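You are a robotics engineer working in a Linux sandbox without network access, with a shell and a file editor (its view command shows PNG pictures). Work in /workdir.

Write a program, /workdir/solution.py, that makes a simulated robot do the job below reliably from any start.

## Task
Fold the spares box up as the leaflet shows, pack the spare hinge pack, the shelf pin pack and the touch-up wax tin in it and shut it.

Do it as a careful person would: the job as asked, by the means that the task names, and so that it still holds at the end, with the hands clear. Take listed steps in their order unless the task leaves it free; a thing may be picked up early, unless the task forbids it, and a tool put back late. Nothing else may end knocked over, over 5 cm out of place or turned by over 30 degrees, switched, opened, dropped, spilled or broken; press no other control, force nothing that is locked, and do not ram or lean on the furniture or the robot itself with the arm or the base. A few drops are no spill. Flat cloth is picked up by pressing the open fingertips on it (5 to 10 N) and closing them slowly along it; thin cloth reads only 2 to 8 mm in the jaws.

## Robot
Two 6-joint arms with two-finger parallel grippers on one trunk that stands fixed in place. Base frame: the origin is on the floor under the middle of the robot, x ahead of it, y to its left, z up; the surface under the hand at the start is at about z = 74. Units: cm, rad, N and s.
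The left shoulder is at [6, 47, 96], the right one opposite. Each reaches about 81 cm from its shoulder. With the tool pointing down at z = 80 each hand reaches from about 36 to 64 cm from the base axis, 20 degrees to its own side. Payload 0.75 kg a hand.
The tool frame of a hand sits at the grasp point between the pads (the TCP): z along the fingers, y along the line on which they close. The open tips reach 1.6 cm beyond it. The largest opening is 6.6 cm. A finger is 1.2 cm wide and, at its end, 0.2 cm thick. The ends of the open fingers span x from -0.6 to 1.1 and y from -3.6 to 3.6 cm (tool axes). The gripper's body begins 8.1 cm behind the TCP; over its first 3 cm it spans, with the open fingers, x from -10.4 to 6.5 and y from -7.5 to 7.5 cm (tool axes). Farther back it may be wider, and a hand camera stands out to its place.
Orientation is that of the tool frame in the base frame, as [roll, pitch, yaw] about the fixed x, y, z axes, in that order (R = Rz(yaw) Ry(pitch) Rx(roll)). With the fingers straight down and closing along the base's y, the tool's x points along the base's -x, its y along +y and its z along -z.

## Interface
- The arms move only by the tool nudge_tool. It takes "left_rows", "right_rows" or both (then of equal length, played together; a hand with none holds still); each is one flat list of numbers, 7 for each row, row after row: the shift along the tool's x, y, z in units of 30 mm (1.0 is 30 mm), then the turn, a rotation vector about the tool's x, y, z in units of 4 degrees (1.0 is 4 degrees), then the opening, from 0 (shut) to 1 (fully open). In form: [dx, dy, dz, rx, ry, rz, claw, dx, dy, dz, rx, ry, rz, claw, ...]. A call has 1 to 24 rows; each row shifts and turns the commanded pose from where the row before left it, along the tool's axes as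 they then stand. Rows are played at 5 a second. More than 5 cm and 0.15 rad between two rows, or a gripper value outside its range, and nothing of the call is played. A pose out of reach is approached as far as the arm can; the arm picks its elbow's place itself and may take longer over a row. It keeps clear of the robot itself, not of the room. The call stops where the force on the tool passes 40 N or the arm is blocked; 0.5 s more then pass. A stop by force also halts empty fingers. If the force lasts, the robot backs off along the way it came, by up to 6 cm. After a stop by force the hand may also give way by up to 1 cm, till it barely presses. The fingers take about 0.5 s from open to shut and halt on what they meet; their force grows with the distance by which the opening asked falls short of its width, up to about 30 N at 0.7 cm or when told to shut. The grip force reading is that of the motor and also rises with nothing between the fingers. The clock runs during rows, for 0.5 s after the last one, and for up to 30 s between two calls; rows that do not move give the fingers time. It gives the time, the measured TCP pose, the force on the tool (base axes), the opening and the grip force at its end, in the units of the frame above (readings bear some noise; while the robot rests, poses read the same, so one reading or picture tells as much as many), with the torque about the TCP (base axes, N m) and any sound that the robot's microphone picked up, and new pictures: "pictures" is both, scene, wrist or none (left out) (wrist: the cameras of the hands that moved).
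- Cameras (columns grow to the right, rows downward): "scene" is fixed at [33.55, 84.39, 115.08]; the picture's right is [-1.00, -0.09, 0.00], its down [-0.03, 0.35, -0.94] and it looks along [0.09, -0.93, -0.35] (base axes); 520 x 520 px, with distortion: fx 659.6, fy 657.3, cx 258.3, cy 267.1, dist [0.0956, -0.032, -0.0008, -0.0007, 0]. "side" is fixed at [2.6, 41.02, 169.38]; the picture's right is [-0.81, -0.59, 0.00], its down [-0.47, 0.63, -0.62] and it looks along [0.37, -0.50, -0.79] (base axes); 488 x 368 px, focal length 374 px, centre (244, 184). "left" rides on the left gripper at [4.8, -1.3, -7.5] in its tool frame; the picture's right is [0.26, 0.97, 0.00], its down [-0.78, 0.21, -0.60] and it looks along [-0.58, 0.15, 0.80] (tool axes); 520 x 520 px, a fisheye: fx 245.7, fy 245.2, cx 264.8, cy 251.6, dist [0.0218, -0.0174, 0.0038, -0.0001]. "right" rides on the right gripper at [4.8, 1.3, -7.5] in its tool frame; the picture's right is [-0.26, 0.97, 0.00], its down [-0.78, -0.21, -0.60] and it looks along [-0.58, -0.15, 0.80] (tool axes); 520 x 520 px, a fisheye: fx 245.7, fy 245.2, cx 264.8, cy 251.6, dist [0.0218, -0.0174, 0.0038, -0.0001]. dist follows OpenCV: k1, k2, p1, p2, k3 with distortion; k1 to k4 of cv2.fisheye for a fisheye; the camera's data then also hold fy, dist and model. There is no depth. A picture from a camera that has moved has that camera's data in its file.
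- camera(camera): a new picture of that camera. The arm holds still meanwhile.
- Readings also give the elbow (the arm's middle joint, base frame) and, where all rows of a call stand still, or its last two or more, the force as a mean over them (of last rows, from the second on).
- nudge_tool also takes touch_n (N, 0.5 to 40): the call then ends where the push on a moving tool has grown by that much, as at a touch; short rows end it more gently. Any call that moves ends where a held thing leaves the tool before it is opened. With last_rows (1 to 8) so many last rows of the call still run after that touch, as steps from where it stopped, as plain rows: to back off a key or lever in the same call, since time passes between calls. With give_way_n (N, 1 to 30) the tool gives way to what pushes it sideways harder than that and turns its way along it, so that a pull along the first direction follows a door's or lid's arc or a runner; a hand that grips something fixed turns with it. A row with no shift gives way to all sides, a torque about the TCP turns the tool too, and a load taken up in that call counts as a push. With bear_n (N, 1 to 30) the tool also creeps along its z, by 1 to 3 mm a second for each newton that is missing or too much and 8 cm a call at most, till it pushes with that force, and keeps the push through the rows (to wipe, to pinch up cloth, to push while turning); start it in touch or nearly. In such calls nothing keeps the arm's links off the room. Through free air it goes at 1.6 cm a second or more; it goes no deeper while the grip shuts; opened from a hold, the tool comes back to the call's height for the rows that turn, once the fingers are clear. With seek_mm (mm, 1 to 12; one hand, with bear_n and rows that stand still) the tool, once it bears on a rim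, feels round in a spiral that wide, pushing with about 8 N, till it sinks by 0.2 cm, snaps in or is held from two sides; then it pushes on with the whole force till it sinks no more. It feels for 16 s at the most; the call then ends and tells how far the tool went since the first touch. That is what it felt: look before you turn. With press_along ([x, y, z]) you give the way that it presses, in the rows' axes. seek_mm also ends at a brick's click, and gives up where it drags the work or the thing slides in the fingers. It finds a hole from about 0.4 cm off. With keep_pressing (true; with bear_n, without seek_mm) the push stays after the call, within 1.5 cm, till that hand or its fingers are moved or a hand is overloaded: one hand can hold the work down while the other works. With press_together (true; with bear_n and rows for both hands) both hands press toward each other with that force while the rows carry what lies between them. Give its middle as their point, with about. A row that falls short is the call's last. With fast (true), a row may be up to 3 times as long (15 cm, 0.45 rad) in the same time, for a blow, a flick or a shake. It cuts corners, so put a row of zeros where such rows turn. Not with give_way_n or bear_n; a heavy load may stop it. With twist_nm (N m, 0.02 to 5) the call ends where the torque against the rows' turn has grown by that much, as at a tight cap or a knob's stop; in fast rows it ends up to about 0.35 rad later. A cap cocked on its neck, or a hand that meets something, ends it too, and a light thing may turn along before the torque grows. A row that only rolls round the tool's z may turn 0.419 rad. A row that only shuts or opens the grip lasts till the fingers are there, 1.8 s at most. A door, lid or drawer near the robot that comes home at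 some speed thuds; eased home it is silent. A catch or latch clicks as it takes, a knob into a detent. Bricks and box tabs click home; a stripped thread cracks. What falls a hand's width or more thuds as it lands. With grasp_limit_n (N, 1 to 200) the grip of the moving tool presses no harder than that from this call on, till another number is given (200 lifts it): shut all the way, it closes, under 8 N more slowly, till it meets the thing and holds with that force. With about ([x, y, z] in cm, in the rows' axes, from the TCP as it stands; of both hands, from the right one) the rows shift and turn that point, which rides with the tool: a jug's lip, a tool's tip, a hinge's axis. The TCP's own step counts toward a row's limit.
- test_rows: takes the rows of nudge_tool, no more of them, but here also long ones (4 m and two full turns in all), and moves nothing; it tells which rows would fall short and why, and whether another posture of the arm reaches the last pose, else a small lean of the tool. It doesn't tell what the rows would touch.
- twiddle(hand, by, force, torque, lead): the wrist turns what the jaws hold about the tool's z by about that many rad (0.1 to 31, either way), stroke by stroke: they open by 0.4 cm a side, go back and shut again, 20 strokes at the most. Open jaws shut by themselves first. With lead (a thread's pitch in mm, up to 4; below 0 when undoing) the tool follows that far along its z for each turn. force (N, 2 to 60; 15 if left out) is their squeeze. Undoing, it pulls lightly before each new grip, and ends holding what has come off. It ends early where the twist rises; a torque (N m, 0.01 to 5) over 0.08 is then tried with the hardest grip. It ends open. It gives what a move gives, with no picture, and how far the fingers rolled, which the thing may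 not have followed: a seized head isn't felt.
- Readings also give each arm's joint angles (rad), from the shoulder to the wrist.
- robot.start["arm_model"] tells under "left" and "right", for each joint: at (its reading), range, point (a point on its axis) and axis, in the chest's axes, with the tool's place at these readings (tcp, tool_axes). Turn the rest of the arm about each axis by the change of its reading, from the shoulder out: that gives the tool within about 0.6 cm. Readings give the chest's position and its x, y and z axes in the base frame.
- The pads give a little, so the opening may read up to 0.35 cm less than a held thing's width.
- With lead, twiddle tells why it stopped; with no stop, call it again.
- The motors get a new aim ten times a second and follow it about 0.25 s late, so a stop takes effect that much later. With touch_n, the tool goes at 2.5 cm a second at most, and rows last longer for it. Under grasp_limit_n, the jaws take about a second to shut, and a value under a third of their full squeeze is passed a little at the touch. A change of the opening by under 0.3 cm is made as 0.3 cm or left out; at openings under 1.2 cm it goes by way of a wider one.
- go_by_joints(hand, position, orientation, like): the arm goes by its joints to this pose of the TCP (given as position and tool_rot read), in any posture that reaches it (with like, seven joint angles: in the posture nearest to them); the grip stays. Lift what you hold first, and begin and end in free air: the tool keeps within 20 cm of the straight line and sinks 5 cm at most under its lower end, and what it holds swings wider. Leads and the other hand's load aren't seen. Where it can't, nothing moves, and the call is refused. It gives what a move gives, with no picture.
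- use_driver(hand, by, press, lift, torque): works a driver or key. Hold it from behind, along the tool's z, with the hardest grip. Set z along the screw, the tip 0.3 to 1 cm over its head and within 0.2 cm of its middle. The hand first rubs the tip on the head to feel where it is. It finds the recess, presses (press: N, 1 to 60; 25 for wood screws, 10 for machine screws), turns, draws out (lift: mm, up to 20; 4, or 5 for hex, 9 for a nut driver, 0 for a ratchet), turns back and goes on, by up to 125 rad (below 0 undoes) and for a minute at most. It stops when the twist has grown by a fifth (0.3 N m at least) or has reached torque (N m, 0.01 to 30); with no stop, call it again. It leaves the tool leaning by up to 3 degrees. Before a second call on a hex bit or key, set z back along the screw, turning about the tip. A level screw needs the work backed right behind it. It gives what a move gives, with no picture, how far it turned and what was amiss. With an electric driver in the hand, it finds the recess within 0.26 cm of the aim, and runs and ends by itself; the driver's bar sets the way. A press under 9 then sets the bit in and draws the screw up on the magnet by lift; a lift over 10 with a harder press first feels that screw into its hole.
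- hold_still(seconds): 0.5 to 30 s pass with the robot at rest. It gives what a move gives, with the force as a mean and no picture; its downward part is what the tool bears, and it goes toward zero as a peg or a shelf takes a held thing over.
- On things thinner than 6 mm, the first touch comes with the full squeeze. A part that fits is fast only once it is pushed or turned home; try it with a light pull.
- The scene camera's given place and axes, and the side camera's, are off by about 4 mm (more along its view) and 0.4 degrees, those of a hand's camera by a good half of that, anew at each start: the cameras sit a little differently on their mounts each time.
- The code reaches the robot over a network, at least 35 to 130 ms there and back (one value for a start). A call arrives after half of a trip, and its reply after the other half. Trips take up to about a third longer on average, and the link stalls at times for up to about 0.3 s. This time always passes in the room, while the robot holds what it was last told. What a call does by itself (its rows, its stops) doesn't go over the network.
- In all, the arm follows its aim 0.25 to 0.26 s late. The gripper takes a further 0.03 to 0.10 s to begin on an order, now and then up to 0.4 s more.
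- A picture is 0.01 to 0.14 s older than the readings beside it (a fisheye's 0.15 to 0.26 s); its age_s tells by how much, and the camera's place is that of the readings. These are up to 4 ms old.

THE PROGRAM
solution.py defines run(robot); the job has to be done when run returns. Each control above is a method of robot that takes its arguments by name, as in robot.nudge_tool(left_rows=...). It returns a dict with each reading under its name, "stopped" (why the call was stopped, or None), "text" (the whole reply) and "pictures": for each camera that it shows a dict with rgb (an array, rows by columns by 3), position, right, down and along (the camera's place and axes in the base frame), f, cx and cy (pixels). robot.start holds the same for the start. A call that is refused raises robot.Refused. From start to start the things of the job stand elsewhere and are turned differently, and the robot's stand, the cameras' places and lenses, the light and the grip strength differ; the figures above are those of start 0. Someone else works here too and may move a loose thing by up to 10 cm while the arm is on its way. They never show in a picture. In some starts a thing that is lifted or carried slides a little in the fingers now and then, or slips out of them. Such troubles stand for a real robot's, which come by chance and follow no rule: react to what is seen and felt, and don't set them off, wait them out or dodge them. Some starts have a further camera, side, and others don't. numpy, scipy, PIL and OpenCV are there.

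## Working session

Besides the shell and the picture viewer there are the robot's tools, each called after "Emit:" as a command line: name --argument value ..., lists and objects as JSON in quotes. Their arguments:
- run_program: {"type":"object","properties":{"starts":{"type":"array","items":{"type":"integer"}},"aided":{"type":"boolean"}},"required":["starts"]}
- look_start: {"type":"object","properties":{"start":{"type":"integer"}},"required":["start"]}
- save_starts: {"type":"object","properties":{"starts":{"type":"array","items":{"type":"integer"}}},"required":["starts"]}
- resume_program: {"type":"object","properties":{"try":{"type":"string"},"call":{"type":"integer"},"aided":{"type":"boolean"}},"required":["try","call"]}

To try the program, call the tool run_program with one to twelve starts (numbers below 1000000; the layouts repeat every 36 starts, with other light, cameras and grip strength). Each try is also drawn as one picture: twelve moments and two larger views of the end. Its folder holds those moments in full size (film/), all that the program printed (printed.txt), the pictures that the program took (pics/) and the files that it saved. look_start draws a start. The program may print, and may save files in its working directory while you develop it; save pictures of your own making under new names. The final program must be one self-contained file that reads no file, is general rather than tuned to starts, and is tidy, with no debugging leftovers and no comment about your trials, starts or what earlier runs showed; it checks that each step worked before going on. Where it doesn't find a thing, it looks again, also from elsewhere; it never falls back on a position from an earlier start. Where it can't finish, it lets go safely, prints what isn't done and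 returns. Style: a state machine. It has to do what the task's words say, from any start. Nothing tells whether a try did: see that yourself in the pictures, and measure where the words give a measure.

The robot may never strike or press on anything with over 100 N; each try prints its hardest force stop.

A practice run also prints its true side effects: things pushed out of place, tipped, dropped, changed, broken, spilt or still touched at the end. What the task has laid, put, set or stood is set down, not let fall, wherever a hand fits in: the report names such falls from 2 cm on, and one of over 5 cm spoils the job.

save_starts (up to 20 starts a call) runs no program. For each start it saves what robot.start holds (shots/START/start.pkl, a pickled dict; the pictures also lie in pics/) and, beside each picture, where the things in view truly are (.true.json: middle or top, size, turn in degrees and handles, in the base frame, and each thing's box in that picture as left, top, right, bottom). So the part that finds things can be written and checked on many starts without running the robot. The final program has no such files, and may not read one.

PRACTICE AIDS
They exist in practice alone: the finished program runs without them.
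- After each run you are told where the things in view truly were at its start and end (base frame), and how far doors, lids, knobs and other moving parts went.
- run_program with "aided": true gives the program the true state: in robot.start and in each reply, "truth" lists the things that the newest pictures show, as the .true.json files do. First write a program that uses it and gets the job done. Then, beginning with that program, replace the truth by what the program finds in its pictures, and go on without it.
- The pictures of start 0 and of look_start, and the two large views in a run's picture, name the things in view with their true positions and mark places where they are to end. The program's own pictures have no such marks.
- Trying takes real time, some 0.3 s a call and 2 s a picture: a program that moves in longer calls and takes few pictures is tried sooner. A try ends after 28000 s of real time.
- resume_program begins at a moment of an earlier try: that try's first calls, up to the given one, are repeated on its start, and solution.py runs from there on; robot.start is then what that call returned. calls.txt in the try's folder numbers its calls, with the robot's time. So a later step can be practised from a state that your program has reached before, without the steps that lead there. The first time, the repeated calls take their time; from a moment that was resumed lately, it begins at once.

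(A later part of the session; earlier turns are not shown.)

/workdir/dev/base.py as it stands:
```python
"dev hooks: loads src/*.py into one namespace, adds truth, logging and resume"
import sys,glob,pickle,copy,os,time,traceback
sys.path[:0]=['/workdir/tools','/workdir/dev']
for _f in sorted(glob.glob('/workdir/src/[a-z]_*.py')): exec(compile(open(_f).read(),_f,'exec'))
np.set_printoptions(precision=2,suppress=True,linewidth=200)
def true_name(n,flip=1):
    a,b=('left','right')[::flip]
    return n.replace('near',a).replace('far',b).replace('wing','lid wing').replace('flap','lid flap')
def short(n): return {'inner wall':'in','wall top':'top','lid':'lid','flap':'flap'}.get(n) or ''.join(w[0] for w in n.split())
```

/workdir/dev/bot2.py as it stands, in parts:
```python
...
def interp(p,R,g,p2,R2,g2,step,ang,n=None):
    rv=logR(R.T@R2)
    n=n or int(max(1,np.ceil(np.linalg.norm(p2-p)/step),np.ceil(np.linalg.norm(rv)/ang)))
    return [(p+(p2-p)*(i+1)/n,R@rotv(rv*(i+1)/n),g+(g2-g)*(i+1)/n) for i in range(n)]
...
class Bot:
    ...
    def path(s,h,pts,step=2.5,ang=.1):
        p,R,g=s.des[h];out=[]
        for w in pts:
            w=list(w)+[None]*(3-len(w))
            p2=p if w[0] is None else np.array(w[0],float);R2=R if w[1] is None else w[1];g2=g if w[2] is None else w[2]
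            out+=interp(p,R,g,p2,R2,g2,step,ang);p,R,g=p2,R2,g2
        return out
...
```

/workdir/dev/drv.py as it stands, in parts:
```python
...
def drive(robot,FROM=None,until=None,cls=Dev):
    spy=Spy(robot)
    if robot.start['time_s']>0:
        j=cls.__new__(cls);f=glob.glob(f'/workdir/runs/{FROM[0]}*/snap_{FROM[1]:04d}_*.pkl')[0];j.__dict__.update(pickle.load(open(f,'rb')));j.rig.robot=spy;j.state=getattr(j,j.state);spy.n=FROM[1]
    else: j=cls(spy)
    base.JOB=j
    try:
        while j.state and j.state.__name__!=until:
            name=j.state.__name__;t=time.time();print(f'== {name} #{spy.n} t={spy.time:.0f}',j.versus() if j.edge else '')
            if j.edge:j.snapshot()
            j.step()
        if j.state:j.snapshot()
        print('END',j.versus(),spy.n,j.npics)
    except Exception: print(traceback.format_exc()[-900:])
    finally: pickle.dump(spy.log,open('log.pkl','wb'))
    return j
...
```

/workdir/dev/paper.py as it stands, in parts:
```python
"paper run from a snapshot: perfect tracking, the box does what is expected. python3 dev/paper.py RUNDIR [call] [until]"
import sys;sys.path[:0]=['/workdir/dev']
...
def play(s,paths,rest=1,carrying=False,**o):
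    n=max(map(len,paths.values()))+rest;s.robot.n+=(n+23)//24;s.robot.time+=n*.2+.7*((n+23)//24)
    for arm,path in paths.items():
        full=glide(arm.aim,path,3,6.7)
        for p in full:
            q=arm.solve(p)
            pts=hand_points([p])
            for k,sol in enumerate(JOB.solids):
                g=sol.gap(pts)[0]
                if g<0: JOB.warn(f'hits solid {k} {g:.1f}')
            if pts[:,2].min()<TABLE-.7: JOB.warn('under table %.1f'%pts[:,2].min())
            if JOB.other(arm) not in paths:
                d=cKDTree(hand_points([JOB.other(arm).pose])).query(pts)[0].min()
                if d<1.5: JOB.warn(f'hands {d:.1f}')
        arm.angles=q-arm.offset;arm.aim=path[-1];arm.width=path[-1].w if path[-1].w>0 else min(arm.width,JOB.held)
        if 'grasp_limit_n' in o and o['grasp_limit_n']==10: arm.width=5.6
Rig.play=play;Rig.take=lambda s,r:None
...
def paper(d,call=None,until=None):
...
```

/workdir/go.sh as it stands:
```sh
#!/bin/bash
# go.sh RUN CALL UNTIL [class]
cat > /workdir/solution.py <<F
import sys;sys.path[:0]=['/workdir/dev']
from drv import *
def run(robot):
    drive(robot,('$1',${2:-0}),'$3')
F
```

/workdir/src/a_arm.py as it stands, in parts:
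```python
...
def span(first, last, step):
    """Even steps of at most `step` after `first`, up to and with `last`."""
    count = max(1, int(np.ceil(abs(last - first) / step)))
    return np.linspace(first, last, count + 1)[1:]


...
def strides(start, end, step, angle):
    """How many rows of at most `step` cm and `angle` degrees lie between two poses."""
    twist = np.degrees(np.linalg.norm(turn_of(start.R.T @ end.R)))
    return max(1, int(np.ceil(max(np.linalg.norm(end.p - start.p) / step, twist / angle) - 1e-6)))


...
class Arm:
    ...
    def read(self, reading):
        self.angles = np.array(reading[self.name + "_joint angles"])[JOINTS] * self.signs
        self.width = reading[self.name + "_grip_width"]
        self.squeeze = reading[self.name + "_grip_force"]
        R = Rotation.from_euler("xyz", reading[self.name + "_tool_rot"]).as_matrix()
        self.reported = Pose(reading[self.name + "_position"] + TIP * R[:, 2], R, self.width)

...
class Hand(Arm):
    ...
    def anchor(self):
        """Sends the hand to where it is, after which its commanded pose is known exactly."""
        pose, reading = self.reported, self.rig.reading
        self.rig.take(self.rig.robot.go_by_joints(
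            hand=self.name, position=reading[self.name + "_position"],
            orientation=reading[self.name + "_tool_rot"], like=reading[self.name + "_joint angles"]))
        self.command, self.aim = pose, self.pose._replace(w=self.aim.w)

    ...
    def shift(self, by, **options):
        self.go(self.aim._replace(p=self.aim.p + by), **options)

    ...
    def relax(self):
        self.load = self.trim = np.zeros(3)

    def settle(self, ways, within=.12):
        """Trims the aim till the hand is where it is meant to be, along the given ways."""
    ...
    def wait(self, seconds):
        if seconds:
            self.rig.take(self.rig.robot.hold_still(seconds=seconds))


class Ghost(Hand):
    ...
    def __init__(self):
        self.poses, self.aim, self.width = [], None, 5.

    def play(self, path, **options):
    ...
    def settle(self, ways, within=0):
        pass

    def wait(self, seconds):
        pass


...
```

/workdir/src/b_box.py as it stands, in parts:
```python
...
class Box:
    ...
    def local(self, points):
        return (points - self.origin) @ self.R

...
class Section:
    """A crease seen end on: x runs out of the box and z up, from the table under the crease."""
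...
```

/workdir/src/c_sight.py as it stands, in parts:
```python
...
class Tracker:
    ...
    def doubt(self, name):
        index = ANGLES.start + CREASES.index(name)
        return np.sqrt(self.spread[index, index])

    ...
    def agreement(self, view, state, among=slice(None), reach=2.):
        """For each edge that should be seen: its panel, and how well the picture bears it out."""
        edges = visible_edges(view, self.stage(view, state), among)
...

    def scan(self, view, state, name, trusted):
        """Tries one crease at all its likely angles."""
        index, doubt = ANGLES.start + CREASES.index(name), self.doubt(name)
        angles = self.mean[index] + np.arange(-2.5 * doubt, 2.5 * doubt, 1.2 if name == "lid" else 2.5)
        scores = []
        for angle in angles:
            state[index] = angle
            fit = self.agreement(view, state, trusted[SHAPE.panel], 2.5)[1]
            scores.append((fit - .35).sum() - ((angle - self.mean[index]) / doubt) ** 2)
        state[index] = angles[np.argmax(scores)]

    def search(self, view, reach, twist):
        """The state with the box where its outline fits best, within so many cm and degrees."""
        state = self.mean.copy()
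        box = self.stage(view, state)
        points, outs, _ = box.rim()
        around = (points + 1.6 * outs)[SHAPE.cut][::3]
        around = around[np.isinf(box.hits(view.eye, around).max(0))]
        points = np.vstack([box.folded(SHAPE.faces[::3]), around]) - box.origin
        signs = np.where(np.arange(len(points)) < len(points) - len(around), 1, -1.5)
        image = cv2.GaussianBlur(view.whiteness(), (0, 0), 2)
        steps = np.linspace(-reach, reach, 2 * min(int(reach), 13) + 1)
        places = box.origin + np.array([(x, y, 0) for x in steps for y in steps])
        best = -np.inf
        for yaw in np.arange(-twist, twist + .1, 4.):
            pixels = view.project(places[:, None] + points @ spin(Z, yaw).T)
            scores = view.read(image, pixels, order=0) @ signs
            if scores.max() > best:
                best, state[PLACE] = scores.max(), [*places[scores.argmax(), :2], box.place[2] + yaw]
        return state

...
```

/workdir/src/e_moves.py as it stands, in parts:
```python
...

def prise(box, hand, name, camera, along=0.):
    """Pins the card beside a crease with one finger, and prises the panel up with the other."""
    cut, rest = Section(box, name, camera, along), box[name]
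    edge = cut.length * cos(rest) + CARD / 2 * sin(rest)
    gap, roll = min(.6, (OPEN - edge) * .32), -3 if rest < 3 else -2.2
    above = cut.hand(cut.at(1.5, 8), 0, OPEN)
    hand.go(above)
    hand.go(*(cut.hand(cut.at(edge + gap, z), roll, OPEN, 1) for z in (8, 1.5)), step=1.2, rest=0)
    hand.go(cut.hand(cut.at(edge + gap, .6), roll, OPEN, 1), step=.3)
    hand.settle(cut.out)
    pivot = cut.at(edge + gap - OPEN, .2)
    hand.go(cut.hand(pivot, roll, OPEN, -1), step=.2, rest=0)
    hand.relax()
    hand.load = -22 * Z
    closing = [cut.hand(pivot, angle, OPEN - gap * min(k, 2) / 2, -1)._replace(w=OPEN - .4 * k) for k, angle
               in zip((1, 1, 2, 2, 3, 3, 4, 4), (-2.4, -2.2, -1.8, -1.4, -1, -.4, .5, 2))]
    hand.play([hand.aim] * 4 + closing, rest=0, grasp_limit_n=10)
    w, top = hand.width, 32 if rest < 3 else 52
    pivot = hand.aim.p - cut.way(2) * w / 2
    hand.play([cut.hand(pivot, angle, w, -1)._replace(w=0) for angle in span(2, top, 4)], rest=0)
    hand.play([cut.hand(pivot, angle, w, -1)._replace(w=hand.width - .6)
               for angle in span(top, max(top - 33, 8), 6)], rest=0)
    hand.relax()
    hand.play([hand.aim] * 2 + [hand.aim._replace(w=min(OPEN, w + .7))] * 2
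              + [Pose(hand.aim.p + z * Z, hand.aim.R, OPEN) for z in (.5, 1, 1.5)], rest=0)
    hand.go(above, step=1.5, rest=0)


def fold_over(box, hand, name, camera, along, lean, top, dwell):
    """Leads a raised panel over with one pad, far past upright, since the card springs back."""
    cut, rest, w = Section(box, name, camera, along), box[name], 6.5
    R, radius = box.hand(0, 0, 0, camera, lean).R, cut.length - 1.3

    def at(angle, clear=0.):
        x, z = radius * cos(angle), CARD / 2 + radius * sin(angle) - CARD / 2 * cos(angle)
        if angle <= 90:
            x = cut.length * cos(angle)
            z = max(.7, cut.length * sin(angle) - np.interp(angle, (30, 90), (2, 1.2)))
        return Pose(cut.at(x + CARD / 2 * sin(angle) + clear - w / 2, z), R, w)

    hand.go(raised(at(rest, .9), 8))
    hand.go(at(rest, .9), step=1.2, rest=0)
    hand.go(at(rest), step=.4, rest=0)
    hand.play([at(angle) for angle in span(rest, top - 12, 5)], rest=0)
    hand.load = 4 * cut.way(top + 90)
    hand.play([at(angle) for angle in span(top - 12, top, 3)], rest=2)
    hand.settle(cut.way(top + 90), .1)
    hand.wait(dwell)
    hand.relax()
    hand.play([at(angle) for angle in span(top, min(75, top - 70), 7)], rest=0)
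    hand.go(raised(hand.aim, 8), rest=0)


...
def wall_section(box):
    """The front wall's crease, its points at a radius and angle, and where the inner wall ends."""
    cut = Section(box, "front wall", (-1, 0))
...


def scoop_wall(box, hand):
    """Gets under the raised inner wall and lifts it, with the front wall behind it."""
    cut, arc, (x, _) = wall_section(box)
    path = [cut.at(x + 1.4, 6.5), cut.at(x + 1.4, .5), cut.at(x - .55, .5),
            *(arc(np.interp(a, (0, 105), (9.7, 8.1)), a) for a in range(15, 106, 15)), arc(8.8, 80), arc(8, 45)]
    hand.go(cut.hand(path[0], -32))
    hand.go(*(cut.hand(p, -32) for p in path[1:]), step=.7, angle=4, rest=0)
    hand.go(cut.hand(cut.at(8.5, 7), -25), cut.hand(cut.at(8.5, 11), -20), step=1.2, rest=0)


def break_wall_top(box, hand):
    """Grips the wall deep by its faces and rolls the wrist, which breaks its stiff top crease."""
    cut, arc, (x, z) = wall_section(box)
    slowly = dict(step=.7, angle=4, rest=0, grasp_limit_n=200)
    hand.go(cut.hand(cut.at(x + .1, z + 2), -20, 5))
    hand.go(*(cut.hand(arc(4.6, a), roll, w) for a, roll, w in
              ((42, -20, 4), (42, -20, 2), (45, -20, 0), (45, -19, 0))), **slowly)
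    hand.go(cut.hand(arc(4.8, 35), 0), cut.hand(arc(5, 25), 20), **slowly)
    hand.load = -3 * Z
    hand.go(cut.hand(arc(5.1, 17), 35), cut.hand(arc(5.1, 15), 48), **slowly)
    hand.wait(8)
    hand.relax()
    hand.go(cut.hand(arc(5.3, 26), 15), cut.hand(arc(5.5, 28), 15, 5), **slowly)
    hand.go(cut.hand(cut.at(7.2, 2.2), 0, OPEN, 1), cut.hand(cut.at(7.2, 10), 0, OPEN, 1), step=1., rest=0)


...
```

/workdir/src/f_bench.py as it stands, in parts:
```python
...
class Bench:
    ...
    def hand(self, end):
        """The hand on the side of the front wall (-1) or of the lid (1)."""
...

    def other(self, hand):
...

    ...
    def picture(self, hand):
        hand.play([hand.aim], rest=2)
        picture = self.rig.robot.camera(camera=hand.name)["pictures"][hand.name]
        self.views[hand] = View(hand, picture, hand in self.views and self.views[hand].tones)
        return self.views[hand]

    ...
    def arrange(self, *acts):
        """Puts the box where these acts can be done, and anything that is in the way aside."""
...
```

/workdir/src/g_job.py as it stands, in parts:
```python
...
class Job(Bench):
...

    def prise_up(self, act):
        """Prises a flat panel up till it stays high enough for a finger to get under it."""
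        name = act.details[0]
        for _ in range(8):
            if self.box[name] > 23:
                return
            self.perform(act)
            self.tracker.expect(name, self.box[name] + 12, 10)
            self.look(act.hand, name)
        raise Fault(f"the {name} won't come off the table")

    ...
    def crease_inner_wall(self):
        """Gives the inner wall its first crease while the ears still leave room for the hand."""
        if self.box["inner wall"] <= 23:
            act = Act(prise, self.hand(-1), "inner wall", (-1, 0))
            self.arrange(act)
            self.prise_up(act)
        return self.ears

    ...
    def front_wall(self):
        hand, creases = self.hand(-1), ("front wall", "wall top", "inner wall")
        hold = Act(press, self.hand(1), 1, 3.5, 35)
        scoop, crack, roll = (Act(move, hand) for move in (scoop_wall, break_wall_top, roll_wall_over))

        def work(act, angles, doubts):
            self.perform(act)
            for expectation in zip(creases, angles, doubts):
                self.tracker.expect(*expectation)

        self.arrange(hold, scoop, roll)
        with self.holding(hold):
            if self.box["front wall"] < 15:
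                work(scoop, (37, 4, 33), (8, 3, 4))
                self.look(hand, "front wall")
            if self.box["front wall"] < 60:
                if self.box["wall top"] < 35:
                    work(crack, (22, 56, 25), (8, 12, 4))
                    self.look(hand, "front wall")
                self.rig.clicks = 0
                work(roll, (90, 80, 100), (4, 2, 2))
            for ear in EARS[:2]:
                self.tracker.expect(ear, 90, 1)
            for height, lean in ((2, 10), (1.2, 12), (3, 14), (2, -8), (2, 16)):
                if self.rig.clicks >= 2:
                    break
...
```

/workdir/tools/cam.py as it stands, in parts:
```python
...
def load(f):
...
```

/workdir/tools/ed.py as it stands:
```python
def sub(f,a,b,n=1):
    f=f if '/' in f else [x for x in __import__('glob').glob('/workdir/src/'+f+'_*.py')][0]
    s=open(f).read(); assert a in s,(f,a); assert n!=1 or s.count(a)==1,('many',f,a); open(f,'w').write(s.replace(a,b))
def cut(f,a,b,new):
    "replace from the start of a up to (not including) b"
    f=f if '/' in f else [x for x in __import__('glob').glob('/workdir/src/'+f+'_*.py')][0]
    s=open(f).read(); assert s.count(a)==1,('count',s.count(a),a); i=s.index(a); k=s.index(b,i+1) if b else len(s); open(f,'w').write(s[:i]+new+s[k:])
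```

```bash
cd /workdir; PYTHONPATH=tools python3 - <<'E'
from ed import *
cut('e','def prise(box','def fold_over','''def prise(box, hand, name, camera, along=0.):
    """Pins the card beside a crease with one finger, and prises the panel up with the other."""
    cut, rest = Section(box, name, camera, along), box[name]
    edge = cut.length * cos(rest) + CARD / 2 * sin(rest)
    above = cut.hand(cut.at(1.5, 8), 0, OPEN)
    hand.go(above)
    hand.go(*(cut.hand(cut.at(edge + .7, z), -6, OPEN, 1) for z in (8, 1.2)), step=1.2, rest=0)
    hand.go(cut.hand(cut.at(edge + .7, -.1), -6, OPEN, 1), step=.4, rest=0)
    hand.go(cut.hand(cut.at(edge - .3, -.1), -6, OPEN, 1), step=.25, rest=2)
    hand.settle(cut.out, .3)
    pivot = cut.at((hand.pose.p - cut.origin) @ cut.out - OPEN / 2, .2)
    hand.relax()
    hand.load = -28 * Z
    hand.play([cut.hand(pivot, -2.4, OPEN, -1)] * 5
              + [cut.hand(pivot, roll, OPEN - .1, -1)._replace(w=w) for roll, w in
                 ((-2.4, 6.2), (-2.4, 6.2), (-2, 5.8), (-1.5, 5.8), (0, 5.4), (2, 5.4))], rest=0, grasp_limit_n=10)
    w = hand.width
    hand.play([cut.hand(pivot, roll, w, -1)._replace(w=0) for roll in span(2, 52, 4.2)], rest=0)
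    if hand.width > 2.5 and hand.squeeze > 3:
        hand.play([cut.hand(pivot, roll, w, -1)._replace(w=hand.width - .6) for roll in span(52, 19, 6)], rest=0)
        hand.relax()
        hand.play([hand.aim] * 2 + [hand.aim._replace(w=OPEN)] * 2, rest=0)
    hand.relax()
    hand.shift(2 * Z, step=.6, rest=0)
    hand.go(above, step=1.5, rest=0)


''')
sub('a','''        self.poses, self.aim, self.width = [], None, 5.
''','''        self.poses, self.aim, self.width, self.squeeze = [], None, 5., 10.

    @property
    def pose(self):
        return self.aim
''')
sub('f','''        hand.play([hand.aim], rest=2)
        picture =''','''        aim = hand.aim
        hand.play([aim], rest=2)
        if strides(hand.pose, aim, .8, 3) > 1:
            hand.anchor()
            hand.go(aim, rest=3)
        picture =''')
sub('dev/paper.py',"arm.width=5.6","arm.width=5.6;arm.squeeze=8")
E
./go.sh 059_start35 81 front_wall
```

```text
(no output)
```

Emit:
resume_program --try "059_start35" --call 81 --aided true

```text
start 35: the program ran to its end; ended at 501 s after 163 calls; force stops 1, the hardest at 40 N; side effects: none; picture: runs/062_start35/film.png
truly, at the start (base frame, cm): spares box middle [37.0, -6.8, 74.1], turned -10.0 degrees; spare hinge pack middle [43.9, -41.1, 75.2], turned -14.0 degrees; spares box inside top [37.1, -6.7, 74.3], turned -10.0 degrees; shelf pin pack middle [34.0, -39.6, 75.1], turned -86.0 degrees; touch-up wax tin middle [58.3, 32.4, 75.2], turned 144.0 degrees; spares box back wall middle [39.1, 4.3, 74.1], turned to -0.0 degrees (shut 90.0, open 0.0); spares box left back ear middle [27.0, 6.5, 74.1], turned to 0.0 degrees (shut 90.0, open 0.0); spares box left side middle [24.9, -4.6, 74.1], turned to 0.0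 degrees (shut 90.0, open 0.0); spares box lid middle [41.0, 14.9, 74.1], turned to 0.0 degrees (shut 90.0, open 0.0); spares box left lid wing middle [30.0, 17.3, 74.1], turned to 0.0 degrees (shut 90.0, open 0.0); spares box right back ear middle [51.2, 2.0, 74.1], turned to 0.0 degrees (shut 90.0, open 0.0); spares box right side middle [49.1, -9.0, 74.1], turned to 0.0 degrees (shut 90.0, open 0.0); spares box right lid wing middle [52.2, 13.2, 74.1], turned to 0.0 degrees (shut 90.0, open 0.0); spares box front wall middle [35.0, -18.0, 74.1], turned to -0.0 degrees (shut 90.0, open 0.0); spares box left front ear middle [22.9, -15.7, 74.1], turned to -0.0 degrees (shut 90.0, open 0.0); spares box inner wall middle [33.9, -23.8, 74.1], turned to -0.0 degrees (shut 90.0, open 0.0)
truly, at the end (base frame, cm): spares box middle [37.2, -4.3, 74.2], turned 0.0 degrees; spare hinge pack middle [43.9, -41.1, 75.2], turned -14.0 degrees; spares box inside top [37.2, -4.1, 74.3], turned 0.0 degrees; shelf pin pack middle [34.0, -39.6, 75.1], turned -86.0 degrees; touch-up wax tin middle [58.3, 32.4, 75.2], turned 144.0 degrees; spares box inner wall middle [37.1, -21.5, 74.2], turned to -0.0 degrees (shut 90.0, open 0.0); spares box wall top middle [37.1, -18.6, 74.2], turned to 0.4 degrees (shut 90.0, open 0.0); spares box front wall middle [37.2, -15.6, 74.2], turned to 0.0 degrees (shut 90.0, open 0.0); spares box right front ear middle [47.6, -15.5, 76.8], turned to -13.0 degrees (shut 90.0, open 0.0); spares box left front ear middle [25.9, -15.0, 76.8], turned to -32.4 degrees (shut 90.0, open 0.0); spares box right side middle [47.0, -4.4, 76.8], turned to 86.8 degrees (shut 90.0, open 0.0); spares box left side middle [27.6, -4.2, 76.8], turned to 89.5 degrees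 (shut 90.0, open 0.0); spares box lid flap middle [37.5, 28.2, 74.2], turned to 0.0 degrees (shut 90.0, open 0.0); spares box back wall middle [37.3, 7.0, 74.2], turned to -0.0 degrees (shut 90.0, open 0.0); spares box right back ear middle [47.8, 6.8, 76.8], turned to -13.1 degrees (shut 90.0, open 0.0); spares box left back ear middle [26.1, 6.6, 76.8], turned to -32.4 degrees (shut 90.0, open 0.0)
truly, parts that move: spares box back wall turns from 90 (shut) to 0 (open) degrees: -0 at the start, -0.1 to 0.1 on the way, -0 at the end; spares box left back ear turns from 90 (shut) to 0 (open) degrees: 0 at the start, -59.6 to 0.1 on the way, -32.4 at the end; spares box left side turns from 90 (shut) to 0 (open) degrees: 0 at the start, 0 to 155 on the way, 89.5 at the end; spares box lid turns from 90 (shut) to 0 (open) degrees: 0 at the start, -0.1 to 0 on the way, -0 at the end; spares box left lid wing turns from 90 (shut) to 0 (open) degrees: 0 at the start, 0 to 0.3 on the way, 0.3 at the end; spares box right back ear turns from 90 (shut) to 0 (open) degrees: 0 at the start, -27.9 to 0 on the way, -13.1 at the end; spares box right side turns from 90 (shut) to 0 (open) degrees: 0 at the start, 0 to 146.7 on the way, 86.8 at the end; spares box right lid wing turns from 90 (shut) to 0 (open) degrees: 0 at the start, 0 to 0.1 on the way, 0 at the end
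== sides #81 t=179  @38.0,-6.8,-10 e0.9,-0.0,-0
#81 prise r far side
#95   look r 1p q0.91 fs=12/12 @38.1,-6.9,-11 e1.0,0.1,0
#95 prise r far side
#110   look r 1p q0.90 fs=31/31 @37.4,-6.7,-12 e1.1,0.0,0
#110 press l
#118 fold_over r
#138   look r 2p q0.86 fs=88/88 @37.2,-6.8,-13 e1.1,-0.0,0
#140 slide r [40.5 -6.   0. ]
#153   look r 1p q0.85  @40.5,-5.8,-1 e1.1,0.0,0
#153 prise r near side
#172   look r 1p q0.92 ns=21/20 @41.6,-5.5,1 e1.1,0.1,-0
#172 prise r near side
#190   look r 1p q0.89 ns=42/41 @42.8,-5.2,1 e1.0,0.1,-1
#190 press l
#200 fold_over r
#216   look r 1p q0.85 ns=92/93 @42.9,-5.2,2 e1.0,0.0,-0
== crease_inner_wall #218 t=457 ns=92/92 nfe=-33/-32 nbe=-32/-32 fs=88/87 ffe=-14/-13 fbe=-13/-13 @42.9,-5.2,2 e1.0,0.0,-0
#218 slide r [38.2 -4.   0. ]
#235   look r 2p q0.89  @38.3,-4.3,-0 e1.1,0.0,-0
#235 prise r inner wall
                                                                                                                                                ~~~~~~~~~~~^^^^^^^
  File "/workdir/src/f_bench.py", line 193, in perform
    act.move(box, act.hand, *act.details)
    ~~~~~~~~^^^^^^^^^^^^^^^^^^^^^^^^^^^^^
  File "/workdir/src/e_moves.py", line 77, in prise
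    hand.settle(cut.out, .3)
    ~~~~~~~~~~~^^^^^^^^^^^^^
  File "/workdir/src/a_arm.py", line 271, in settle
    self.play([self.aim])
    ~~~~~~~~~^^^^^^^^^^^^
  File "/workdir/src/a_arm.py", line 244, in play
    self.rig.play({self: path}, **options)
    ~~~~~~~~~~~~~^^^^^^^^^^^^^^^^^^^^^^^^^
  File "/workdir/src/a_arm.py", line 349, in play
    raise Fault(trouble)
base.Fault: stopped in row 2 (right hand): the force on the tool passed its limit at 40 N (the readings are from after the stop); the commanded pose is now the measured one
```

```bash
cd /workdir; PYTHONPATH=tools python3 - <<'E'
from ed import *
cut('e','''    hand.go(*(cut.hand(cut.at(edge + .7, z), -6''','''    pivot = cut.at((hand.pose.p''','''    hand.go(*(cut.hand(cut.at(edge + .55, z), -6, OPEN, 1) for z in (8, 1.5)), step=1.2, rest=0)
    hand.go(cut.hand(cut.at(edge + .55, .7), -6, OPEN, 1), step=.4)
    hand.settle(cut.out, .2)
    hand.go(*(cut.hand(cut.at(edge + x, z), -6, OPEN, 1) for x, z in ((.55, -.1), (-.2, 0))), step=.25, rest=2)
''')
sub('dev/drv.py',"except Exception: print(traceback.format_exc()[-900:])","except Exception as e: print('EXC',repr(e)[:200],[f'{x.name}:{x.lineno}' for x in traceback.extract_tb(e.__traceback__)[1:]])")
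E
./go.sh 062_start35 218 pack
```

```text
(no output)
```

Emit:
resume_program --try "062_start35" --call 218 --aided true

```text
start 35: the program ran to its end; ended at 915 s after 207 calls; force stops 0; side effects: spares box is still touched; picture: runs/063_start35/film.png
truly, at the start (base frame, cm): spares box middle [37.0, -6.8, 74.1], turned -10.0 degrees; spare hinge pack middle [43.9, -41.1, 75.2], turned -14.0 degrees; spares box inside top [37.1, -6.7, 74.3], turned -10.0 degrees; shelf pin pack middle [34.0, -39.6, 75.1], turned -86.0 degrees; touch-up wax tin middle [58.3, 32.4, 75.2], turned 144.0 degrees; spares box back wall middle [39.1, 4.3, 74.1], turned to -0.0 degrees (shut 90.0, open 0.0); spares box left back ear middle [27.0, 6.5, 74.1], turned to 0.0 degrees (shut 90.0, open 0.0); spares box left side middle [24.9, -4.6, 74.1], turned to 0.0 degrees (shut 90.0, open 0.0); spares box lid middle [41.0, 14.9, 74.1], turned to 0.0 degrees (shut 90.0, open 0.0); spares box left lid wing middle [30.0, 17.3, 74.1], turned to 0.0 degrees (shut 90.0, open 0.0); spares box right back ear middle [51.2, 2.0, 74.1], turned to 0.0 degrees (shut 90.0, open 0.0); spares box right side middle [49.1, -9.0, 74.1], turned to 0.0 degrees (shut 90.0, open 0.0); spares box right lid wing middle [52.2, 13.2, 74.1], turned to 0.0 degrees (shut 90.0, open 0.0); spares box front wall middle [35.0, -18.0, 74.1], turned to -0.0 degrees (shut 90.0, open 0.0); spares box left front ear middle [22.9, -15.7, 74.1], turned to -0.0 degrees (shut 90.0, open 0.0); spares box inner wall middle [33.9, -23.8, 74.1], turned to -0.0 degrees (shut 90.0, open 0.0)
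truly, at the end (base frame, cm): spares box middle [37.6, -3.7, 74.1], turned 0.0 degrees; spare hinge pack middle [43.9, -41.1, 75.2], turned -14.0 degrees; spares box inside top [37.6, -3.5, 74.3], turned 0.0 degrees; shelf pin pack middle [34.0, -39.6, 75.1], turned -86.0 degrees; touch-up wax tin middle [58.3, 32.4, 75.2], turned 144.0 degrees; spares box back wall middle [37.7, 7.6, 74.1], turned to 0.1 degrees (shut 90.0, open 0.0); spares box right back ear middle [44.5, 4.6, 76.9], turned to 90.0 degrees (shut 90.0, open 0.0); spares box left back ear middle [31.0, 5.0, 76.8], turned to 84.3 degrees (shut 90.0, open 0.0); spares box right side middle [47.4, -3.8, 76.8], turned to 87.8 degrees (shut 90.0, open 0.0); spares box left side middle [28.0, -3.6, 76.8], turned to 90.1 degrees (shut 90.0, open 0.0); spares box right front ear middle [44.4, -12.3, 76.9], turned to 84.7 degrees (shut 90.0, open 0.0); spares box left front ear middle [30.8, -12.2, 76.8], turned to 85.2 degrees (shut 90.0, open 0.0); spares box front wall middle [37.5, -15.0, 74.2], turned to 0.0 degrees (shut 90.0, open 0.0); spares box lid middle [37.8, 18.4, 74.2], turned to -0.1 degrees (shut 90.0, open 0.0); spares box wall top middle [37.5, -18.0, 74.2], turned to 3.2 degrees (shut 90.0, open 0.0); spares box inner wall middle [37.5, -20.2, 76.0], turned to 41.9 degrees (shut 90.0, open 0.0)
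truly, parts that move: spares box back wall turns from 90 (shut) to 0 (open) degrees: -0 at the start, -0.1 to 0.2 on the way, 0.1 at the end; spares box left back ear turns from 90 (shut) to 0 (open) degrees: 0 at the start, -59.6 to 141.5 on the way, 84.3 at the end; spares box left side turns from 90 (shut) to 0 (open) degrees: 0 at the start, 0 to 155 on the way, 90.1 at the end; spares box lid turns from 90 (shut) to 0 (open) degrees: 0 at the start, -0.2 to 0 on the way, -0.1 at the end; spares box left lid wing turns from 90 (shut) to 0 (open) degrees: 0 at the start, 0 to 0.3 on the way, 0.2 at the end; spares box right back ear turns from 90 (shut) to 0 (open) degrees: 0 at the start, -27.9 to 151 on the way, 90 at the end; spares box right side turns from 90 (shut) to 0 (open) degrees: 0 at the start, 0 to 146.7 on the way, 87.8 at the end; spares box right lid wing turns from 90 (shut) to 0 (open) degrees: 0 at the start, 0 to 0.1 on the way, 0 at the end
== crease_inner_wall #218 t=457 ns=92/92 nfe=-33/-32 nbe=-32/-32 fs=88/87 ffe=-14/-13 fbe=-13/-13 @42.9,-5.2,2 e1.0,0.0,-0
#218 prise r inner wall
#237   look r 1p q0.85 in=17/21 @43.0,-4.7,2 e1.0,0.0,-0
#237 prise r inner wall
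#258   look r 2p q0.86 in=41/42 @43.2,-3.3,2 e1.0,0.0,-0
== ears #258 t=527 top=0/2 in=41/42 ns=92/92 nfe=-34/-32 nbe=-32/-32 fs=88/87 ffe=-14/-13 fbe=-13/-13 @43.2,-3.3,2 e1.0,0.0,-0
#258 clamp l
#271   look r 1p q0.87 ffe=-14/-13 @43.8,-3.5,2 e1.0,0.1,0
#271 sweep_ear r
#284   look r 1p q0.73 ffe=85/85 @43.8,-3.4,2 e1.0,0.2,0
#287 clamp l
#299   look r 1p q0.89 nfe=-33/-32 @44.1,-3.7,2 e1.0,0.0,0
#299 sweep_ear r
#316   look r 2p q0.85 nfe=86/85 @44.2,-3.8,2 e1.0,0.0,0
#319 slide r [38.2 -4.   0. ]
#333   look r 1p q0.76  @38.3,-3.9,-0 e1.1,0.2,-0
#333 clamp r
#345   look l 1p q0.91 fbe=-10/-10 @38.3,-4.0,-1 e0.9,-0.1,-1
#345 sweep_ear l
#359   look l 1p q0.81 fbe=90/90 @38.4,-3.9,-0 e1.0,-0.0,-0
#362 clamp r
#374   look l 1p q0.87 nbe=-25/-25 @38.3,-3.8,-1 e1.0,-0.0,0
#374 sweep_ear l
#391   look l 2p q0.86 nbe=84/84 @38.4,-3.7,-1 e1.0,-0.0,0
== front_wall #394 t=850 top=0/2 in=41/42? ns=90/90 nfe=86/85 nbe=84/84 fs=88/88? ffe=87/85 fbe=90/90 @38.4,-3.7,-1 e0.8,-0.1,-1
#394 press l
#403 scoop_wall r
#425   look r 5p q0.69 fw=37/0 in=33/42 @38.6,-3.7,-1 e1.0,0.0,-1
EXC Fault("can't make out the front wall") ['step:339', 'front_wall:181', 'look:31', 'look:180']
```

```bash
cd /workdir; PYTHONPATH=tools python3 - <<'E'
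from ed import *
cut('c','''        index, doubt = ANGLES.start + CREASES.index(name), self.doubt(name)
''','''    def search(''','''        index, doubt = ANGLES.start + CREASES.index(name), self.doubt(name)
        reach, scores = max(2.5 * doubt, 48), []
        angles = self.mean[index] + np.arange(-reach, reach, 1.2 if name == "lid" else 2.5)
        angles = angles[(angles > (-50 if "ear" in name else -8)) & (angles < 150)]
        for angle in angles:
            state[index] = angle
            fit = self.agreement(view, state, trusted[SHAPE.panel], 2.5)[1]
            scores.append((fit - .35).sum() - 3 * np.log1p(((angle - self.mean[index]) / doubt) ** 2 / 3))
        state[index] = angles[np.argmax(scores)]

''')
cut('e','def scoop_wall','def break_wall_top','''def lift_front_wall(box, hand):
    """Takes the raised inner wall by its faces and swings the front wall up by it."""
    cut, arc, _ = wall_section(box)

    def at(angle, w, clear=0.):
        slope = np.interp(angle, (0, 75), (50, 100))
        return cut.hand(arc(6, angle) + (3.1 + clear) * cut.way(slope), slope - 90, w)

    hand.go(at(0, OPEN, 6))
    hand.go(at(0, OPEN), step=.8, rest=0)
    hand.go(at(0, 0), rest=4, grasp_limit_n=200)
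    hand.play([at(angle, 0) for angle in span(0, 75, 4)])
    hand.wait(2)
    hand.play([at(angle, 0) for angle in span(75, 40, 5)], rest=0)
    hand.go(at(40, 5), at(40, 5, 4), step=1., rest=0)


''')
sub('g','''        scoop, crack, roll = (Act(move, hand) for move in (scoop_wall, break_wall_top, roll_wall_over))''','''        lift, crack, roll = (Act(move, hand) for move in (lift_front_wall, break_wall_top, roll_wall_over))''')
sub('g','self.arrange(hold, scoop, roll)','self.arrange(hold, lift, roll)')
sub('g','work(scoop, (37, 4, 33), (8, 3, 4))','work(lift, (37, 4, min(self.box["inner wall"], 38)), (8, 3, 6))')
sub('g','work(crack, (22, 56, 25), (8, 12, 4))','work(crack, (22, 56, 25), (8, 12, 6))')
sub('g','''    def prise_up(self, act):''','''    def prise_up(self, act, enough=23):''')
sub('g','''            if self.box[name] > 23:
                return''','''            if self.box[name] > enough:
                return''')
sub('g','''        if self.box["inner wall"] <= 23:
            act = Act(prise, self.hand(-1), "inner wall", (-1, 0))
            self.arrange(act)
            self.prise_up(act)''','''        if self.box["inner wall"] <= 17:
            act = Act(prise, self.hand(-1), "inner wall", (-1, 0))
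            self.arrange(act)
            self.prise_up(act, 17)''')
sub('g','self.box[name] + 12, 10)','self.box[name] + 16, 10)')
sub('g','''        """Gives the inner wall its first crease while the ears still leave room for the hand."""''','''        """Gives the inner wall its first crease while there is still room for the hand."""''')
E
./go.sh 063_start35 394 pack; ls runs/063_start35 | grep snap
```

```text
snap_0218_crease_inner_wall.pkl
snap_0258_ears.pkl
snap_0394_front_wall.pkl
```

Emit:
resume_program --try "063_start35" --call 394 --aided true

```text
start 35: the program ran to its end; ended at 1221 s after 196 calls; force stops 0; side effects: spares box is still touched; picture: runs/064_start35/film.png
truly, at the start (base frame, cm): spares box middle [37.0, -6.8, 74.1], turned -10.0 degrees; spare hinge pack middle [43.9, -41.1, 75.2], turned -14.0 degrees; spares box inside top [37.1, -6.7, 74.3], turned -10.0 degrees; shelf pin pack middle [34.0, -39.6, 75.1], turned -86.0 degrees; touch-up wax tin middle [58.3, 32.4, 75.2], turned 144.0 degrees; spares box back wall middle [39.1, 4.3, 74.1], turned to -0.0 degrees (shut 90.0, open 0.0); spares box left back ear middle [27.0, 6.5, 74.1], turned to 0.0 degrees (shut 90.0, open 0.0); spares box left side middle [24.9, -4.6, 74.1], turned to 0.0 degrees (shut 90.0, open 0.0); spares box lid middle [41.0, 14.9, 74.1], turned to 0.0 degrees (shut 90.0, open 0.0); spares box left lid wing middle [30.0, 17.3, 74.1], turned to 0.0 degrees (shut 90.0, open 0.0); spares box right back ear middle [51.2, 2.0, 74.1], turned to 0.0 degrees (shut 90.0, open 0.0); spares box right side middle [49.1, -9.0, 74.1], turned to 0.0 degrees (shut 90.0, open 0.0); spares box right lid wing middle [52.2, 13.2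, 74.1], turned to 0.0 degrees (shut 90.0, open 0.0); spares box front wall middle [35.0, -18.0, 74.1], turned to -0.0 degrees (shut 90.0, open 0.0); spares box left front ear middle [22.9, -15.7, 74.1], turned to -0.0 degrees (shut 90.0, open 0.0); spares box inner wall middle [33.9, -23.8, 74.1], turned to -0.0 degrees (shut 90.0, open 0.0)
truly, at the end (base frame, cm): spares box middle [39.4, -3.9, 74.1], turned -5.0 degrees; spare hinge pack middle [43.9, -41.1, 75.2], turned -14.0 degrees; spares box inside top [39.4, -3.7, 74.3], turned -5.0 degrees; shelf pin pack middle [34.0, -39.6, 75.1], turned -86.0 degrees; touch-up wax tin middle [58.3, 32.4, 75.2], turned 144.0 degrees; spares box inner wall middle [38.7, -11.8, 77.0], turned to 100.6 degrees (shut 90.0, open 0.0); spares box front wall middle [38.6, -12.5, 76.8], turned to 89.6 degrees (shut 90.0, open 0.0); spares box wall top middle [38.7, -12.2, 79.5], turned to 78.5 degrees (shut 90.0, open 0.0); spares box left front ear middle [31.9, -11.5, 76.9], turned to 89.6 degrees (shut 90.0, open 0.0); spares box right front ear middle [45.4, -12.8, 76.9], turned to 89.6 degrees (shut 90.0, open 0.0); spares box left side middle [29.7, -3.0, 76.8], turned to 88.7 degrees (shut 90.0, open 0.0); spares box right side middle [49.1, -4.7, 76.8], turned to 88.7 degrees (shut 90.0, open 0.0); spares box lid flap middle [41.5, 19.3, 89.0], turned to 67.2 degrees (shut 90.0, open 0.0); spares box left back ear middle [33.4, 5.4, 76.9], turned to 83.6 degrees (shut 90.0, open 0.0); spares box right back ear middle [46.9, 3.8, 76.9], turned to 89.3 degrees (shut 90.0, open 0.0); spares box back wall middle [40.4, 7.4, 74.3], turned to 3.0 degrees (shut 90.0, open 0.0)
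truly, parts that move: spares box back wall turns from 90 (shut) to 0 (open) degrees: -0 at the start, -2.1 to 3.8 on the way, 3 at the end; spares box left back ear turns from 90 (shut) to 0 (open) degrees: 0 at the start, -32.4 to 141.5 on the way, 83.6 at the end; spares box left side turns from 90 (shut) to 0 (open) degrees: 0 at the start, 0 to 92.5 on the way, 88.7 at the end; spares box lid turns from 90 (shut) to 0 (open) degrees: 0 at the start, -4.2 to 97 on the way, 47.6 at the end; spares box left lid wing turns from 90 (shut) to 0 (open) degrees: 0 at the start, 0 to 57 on the way, 23.2 at the end; spares box right back ear turns from 90 (shut) to 0 (open) degrees: 0 at the start, -13.1 to 151 on the way, 89.3 at the end; spares box right side turns from 90 (shut) to 0 (open) degrees: 0 at the start, 0 to 90.2 on the way, 88.7 at the end; spares box right lid wing turns from 90 (shut) to 0 (open) degrees: 0 at the start, 0 to 133.8 on the way, 69.3 at the end
== front_wall #394 t=850 top=0/2 ns=90/90 nfe=86/85 nbe=84/84 ffe=87/85 fbe=90/90 @38.4,-3.7,-1 e0.8,-0.1,-1
#394 press l
#403 lift_front_wall r
#415   look r 1p q0.81 fw=34/35 @38.6,-3.6,-1 e1.0,0.1,0
#415 break_wall_top r
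#427   look r 1p q0.76 fw=20/21 @38.7,-3.5,-1 e1.1,0.1,0
#427 roll_wall_over r
#442 lock_wall r
#452 lock_wall r
#462 lock_wall r
#476   look r 1p q0.79 fw=90/90 @38.7,-3.6,-1 e1.0,0.1,-1
== crease_lid #476 t=995 fw=90/90 top=80/78 in=100/101 ns=89/89 nfe=90/90 nbe=84/84 fs=89/89 ffe=90/90 fbe=90/90 @38.7,-3.6,-1 e1.0,0.1,-1
#476 prise l far wing
#495   look l 2p q0.81 fw=22/21? @39.0,-3.0,-2 e1.0,-0.1,-0
#495 prise l far wing
#512   look l 1p q0.81 fw=69/70 @39.6,-3.2,-2 e1.0,0.0,1
#512 prise l near wing
#527   look l 1p q0.87 nw=24/23 @40.3,-3.6,-4 e1.0,0.1,0
#527 prise l flap
#542   look l 1p q0.72 flap=21/21 @40.2,-4.6,-4 e1.0,0.1,-0
#542 prise l flap
#555   look l 1p q0.75 flap=66/68 @40.3,-4.0,-4 e1.1,-0.1,1
== back_wall #555 t=1138 fw=90/90? top=78/78 in=100/101? flap=66/68 ns=89/89 nw=24/23 nfe=90/90 nbe=84/84 fs=90/89 fw=69/69 ffe=90/90? fbe=90/89 @40.3,-4.0,-4 e1.1,-0.1,1
#555 press r
#564 raise_back_wall l
#590   look l 4p q0.65 bw=32/3 @40.4,-3.9,-5 e1.0,0.0,-0
EXC Fault("can't make out the back wall") ['step:339', 'back_wall:219', 'look:31', 'look:180']
```

```bash
cd /workdir; cat > tools/lg2.py <<'E'
"python3 tools/lg2.py RUN first last hand names... : per-call log (call numbers as in the job)"
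import sys;sys.path[:0]=['/workdir/dev']
from drv import *
d=glob.glob('/workdir/runs/'+sys.argv[1]+'*')[0];L=pickle.load(open(d+'/log.pkl','rb'))
m=re.search(r'#(\d+)',open(d+'/printed.txt').read());n0=int(m[1]) if m else 0
a,b,h=int(sys.argv[2]),int(sys.argv[3]),{'l':'left','r':'right'}[sys.argv[4]];box=None
for i,e in enumerate(L,n0+1):
    if 'pic' in e: p=e['pic'];box=Box(p['mean'][PLACE],p['mean'][ANGLES],p['flip'])
    if a<=i<=b and 'arms' in e:
        r=e['r'];A=e['arms'][h];T=e['T'];t=T['spares box']
        print(i,'aim',box.local(A['aim'].p).round(1),'err',((A['pose'].p-A['aim'].p)@box.R).round(1),'w%.1f %.0fN'%(r[h+'_grip_width'],r[h+'_grip_force']),'F',np.round(r[h+'_force']).astype(int),' '.join('%.0f'%T[true_name(n,box.flip)]['now'] if true_name(n,box.flip) in T else '-' for n in sys.argv[5:]),t['centre'][:2],int(t['yaw']),*re.findall('heard:.*',r['text']),(r['stopped'] or '')[:60])
E
python3 tools/lg2.py 064 404 472 r "front wall" "wall top" "inner wall" | awk 'NR>2'
```

```text
407 aim [  0.1 -20.4   7.1] err [-0.1 -0.  -0.3] w6.5 0N F [-6 -2  2] -0 2 42 [37.6, -3.7] 0 
408 aim [  0.1 -16.6   2.5] err [-0.1 -0.  -0.1] w6.5 0N F [-6 -4  4] -0 2 41 [37.6, -3.7] 0 
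409 aim [  0.1 -16.6   2.5] err [ 0.   0.1 -0.1] w0.2 25N F [-8 -3  7] -0 4 45 [37.6, -3.7] 0 
410 aim [ 0.2 -9.6  9. ] err [-0.1 -0.6 -0.4] w0.2 25N F [ -9 -14   0] 68 4 30 [37.6, -3.7] -1 
411 aim [ 0.2 -9.6  9. ] err [-0.1 -0.6 -0.4] w0.2 25N F [ -9 -12  -1] 68 3 30 [37.6, -3.7] -1 
412 aim [  0.1 -13.9   7. ] err [-0.1  0.1 -0.1] w0.2 25N F [11 10 -6] 40 3 34 [37.6, -3.7] -1 
413 aim [  0.1 -14.8  10.9] err [-0.   0.1 -0. ] w5.0 0N F [ 0  1 -7] 35 3 34 [37.6, -3.7] -1 
414 aim [  0.1 -14.8  10.9] err [ 0.1 -0.   0.1] w5.0 0N F [ 4  3 -4] 35 3 34 [37.6, -3.7] -1 
416 aim [ -0.1 -15.3  10.2] err [-0.1 -0.1 -0.1] w5.0 0N F [2 1 5] 35 3 34 [37.6, -3.7] -1 
417 aim [ -0.1 -15.3  10.2] err [-0.2 -0.1 -0.1] w5.0 0N F [1 2 4] 35 3 34 [37.6, -3.7] -1 
419 aim [  0.  -15.2  10.2] err [-0.2 -0.1 -0.2] w5.0 0N F [-1 -2  2] 35 3 34 [37.6, -3.7] -1 
420 aim [  0.  -11.9   3.4] err [ 0.  -0.1 -0.1] w0.6 25N F [-7 -5  6] 45 9 29 [37.6, -3.7] -1 
421 aim [  0.  -13.2   2.3] err [0.1 0.2 0.4] w1.0 25N F [ -9 -10  10] 29 71 25 [37.6, -3.7] -1 
422 aim [  0.  -13.6   1.5] err [ 0.2 -0.1  0.1] w0.4 25N F [ -8 -13   8] 11 91 43 [37.6, -3.6] -1 
423 aim [  0.  -13.6   1.5] err [ 0.2 -0.2  0. ] w0.4 25N F [-5 -9  7] 11 91 43 [37.6, -3.6] -1 
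424 aim [  0.  -13.5   2.7] err [-0.1 -0.1 -0. ] w5.0 0N F [10 10 -6] 21 53 32 [37.6, -3.6] -1 
425 aim [  0.  -12.6  10. ] err [-0.1  0.  -0.1] w6.6 0N F [ 0  0 -7] 21 53 32 [37.6, -3.6] -1 
426 aim [  0.  -12.6  10. ] err [-0.1  0.  -0. ] w6.6 0N F [ 0  1 -7] 21 53 32 [37.6, -3.6] -1 
428 aim [ -0.  -12.6  10. ] err [-0.1  0.   0.1] w6.6 0N F [ 2  1 -7] 21 53 32 [37.6, -3.6] -1 
430 aim [  0.  -12.5  10. ] err [-0.  -0.1  0. ] w6.6 0N F [-5 -6  2] 21 53 32 [37.6, -3.6] -1 
431 aim [  0.  -11.6   3.2] err [-0.1 -0.2 -0.2] w6.6 0N F [10  7 -6] 21 53 32 [37.6, -3.6] -1 
432 aim [ 0.  -6.4  7. ] err [ 0.1 -0.4 -0.3] w6.6 0N F [-8 -8  4] 81 53 32 [37.6, -3.6] -1 
433 aim [ 0.  -7.2  6.1] err [ 0.  -0.3 -0.3] w4.2 1N F [ 2 -1  4] 84 53 32 [37.6, -3.6] -1 
434 aim [ 0.  -7.   5.4] err [ 0.1 -0.2 -0.2] w3.7 1N F [ -8 -10   2] 87 54 41 [37.6, -3.6] -1 
435 aim [ 0.  -7.1  4.6] err [ 0.3 -0.2 -0.1] w3.4 1N F [-7 -9  3] 88 67 53 [37.6, -3.6] -1 
436 aim [ 0.  -7.2  2.5] err [-0.  -0.1 -0.2] w3.2 1N F [2 3 5] 88 78 70 [37.6, -3.6] -1 
437 aim [ 0.  -7.2  0.8] err [-0.2 -0.  -0.2] w3.2 1N F [-1 -1  4] 88 82 72 [37.6, -3.6] -1 
438 aim [ 0.  -7.6  0.8] err [-0.  -0.1 -0.4] w2.2 6N F [10 12 -8] 89 83 83 [37.7, -3.6] -1 
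439 aim [ 0.  -8.3  0.8] err [-0.  -0.  -0.3] w0.9 20N F [10 11  0] 90 70 110 [37.7, -3.6] -1 
440 aim [ 0.  -8.3  0.8] err [-0.1 -0.1 -0.3] w0.8 20N F [10 12 -2] 90 71 110 [37.7, -3.6] -1 
441 aim [ 0.  -8.3  0.8] err [-0.1 -0.1 -0.2] w2.5 0N F [ 4  5 -5] 90 70 109 [37.7, -3.6] -1 
442 aim [ 0.  -8.3  8.8] err [-0.  -0.  -0.1] w2.5 0N F [ 0 -1 -7] 90 70 109 [37.7, -3.6] -1 
443 aim [ 0.  -8.3  9. ] err [ 0.   0.  -0.1] w5.0 0N F [ 1  1 -7] 90 70 109 [37.7, -3.6] -1 
444 aim [ 0.  -8.3  9. ] err [ 0.   0.  -0.1] w5.0 0N F [ 1  1 -6] 90 70 109 [37.7, -3.6] -1 
446 aim [ 0.  -8.3  9. ] err [ 0.  0. -0.] w5.0 0N F [ 6  8 -3] 90 70 109 [37.7, -3.6] -1 
447 aim [ 0.  -8.3  2. ] err [-0.  -0.2 -0. ] w5.0 0N F [0 1 3] 90 70 109 [37.7, -3.6] -1 
448 aim [ 0.  -8.3  2. ] err [-0.1 -0.1 -0.1] w0.8 25N F [-1  0  6] 90 71 109 [37.6, -3.7] -1 
449 aim [ 0.  -8.3  2. ] err [-0.1 -0.2 -0.2] w1.1 25N F [-10 -15   4] 90 78 102 [37.7, -3.7] -1 
450 aim [ 0.  -8.3  2. ] err [-0.  -0.1 -0.2] w0.8 25N F [10 13 -7] 90 70 110 [37.7, -3.7] 0 
451 aim [ 0.  -8.3  2. ] err [-0.1 -0.1 -0.1] w3.0 0N F [ 9 10 -7] 90 70 109 [37.7, -3.7] 0 
452 aim [ 0.  -8.3  9. ] err [-0.1 -0.  -0.2] w3.0 0N F [ 1  1 -7] 90 70 109 [37.7, -3.7] 0 
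453 aim [ 0.  -8.3  9. ] err [-0.  0.  0.] w5.0 0N F [ 5  5 -4] 90 70 109 [37.7, -3.7] 0 
454 aim [ 0.  -8.3  9. ] err [-0.  0.  0.] w5.0 0N F [ 4  4 -5] 90 70 109 [37.7, -3.7] 0 
456 aim [ 0.1 -8.3  9. ] err [-0.1  0.1  0.2] w5.0 0N F [-3 -2 -5] 90 70 109 [37.7, -3.7] 0 
457 aim [ 0.1 -8.3  1.2] err [-0.1 -0.  -0.1] w5.0 0N F [2 1 4] 90 70 109 [37.7, -3.7] 0 
458 aim [ 0.1 -8.3  1.2] err [-0.2 -0.  -0.3] w0.8 25N F [-1 -1  4] 90 71 110 [37.7, -3.7] 0 
459 aim [ 0.1 -8.3  1.2] err [ 0.  -0.2 -0.1] w1.2 25N F [-10 -15   4] 90 76 104 [37.8, -3.7] 0 
460 aim [ 0.1 -8.3  1.2] err [-0.1 -0.  -0.2] w0.8 25N F [10 13 -7] 90 74 106 [37.7, -3.7] 0 
461 aim [ 0.1 -8.3  1.2] err [-0.2 -0.1 -0.3] w3.0 0N F [ 8 10 -7] 90 74 104 [37.7, -3.7] 0 
462 aim [ 0.1 -8.3  8.2] err [-0.2  0.  -0.2] w3.0 0N F [ 0  1 -7] 90 75 104 [37.7, -3.7] 0 
463 aim [ 0.1 -8.3  9. ] err [-0.1  0.1 -0.1] w5.0 0N F [ 0  0 -7] 90 75 104 [37.7, -3.7] 0 
464 aim [ 0.1 -8.3  9. ] err [-0.1  0.1 -0.1] w5.0 0N F [ 2  0 -6] 90 75 104 [37.7, -3.7] 0 
466 aim [ 0.  -8.3  9. ] err [-0.1  0.1  0. ] w5.0 0N F [-1 -1 -6] 90 75 104 [37.7, -3.7] 0 
467 aim [ 0.  -8.3  3. ] err [-0.2 -0.  -0.3] w5.0 0N F [3 1 4] 90 75 104 [37.7, -3.7] 0 
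468 aim [ 0.  -8.3  3. ] err [-0.2 -0.  -0.3] w0.8 25N F [0 0 5] 90 76 105 [37.7, -3.7] 0 
469 aim [ 0.  -8.3  3. ] err [-0.1 -0.1 -0. ] w1.2 25N F [-10 -14   3] 90 80 101 [37.7, -3.7] 0 heard: click, click 
470 aim [ 0.  -8.3  3. ] err [-0.2 -0.  -0.3] w0.8 25N F [10 12 -5] 90 79 102 [37.7, -3.7] 0 
471 aim [ 0.  -8.3  3. ] err [-0.2 -0.  -0.2] w3.0 0N F [ 9 12 -5] 90 78 101 [37.7, -3.7] 0 
472 aim [ 0.  -8.3 10. ] err [-0.1  0.1 -0.1] w3.0 0N F [ 0  0 -7] 90 78 101 [37.7, -3.7] 0 
```

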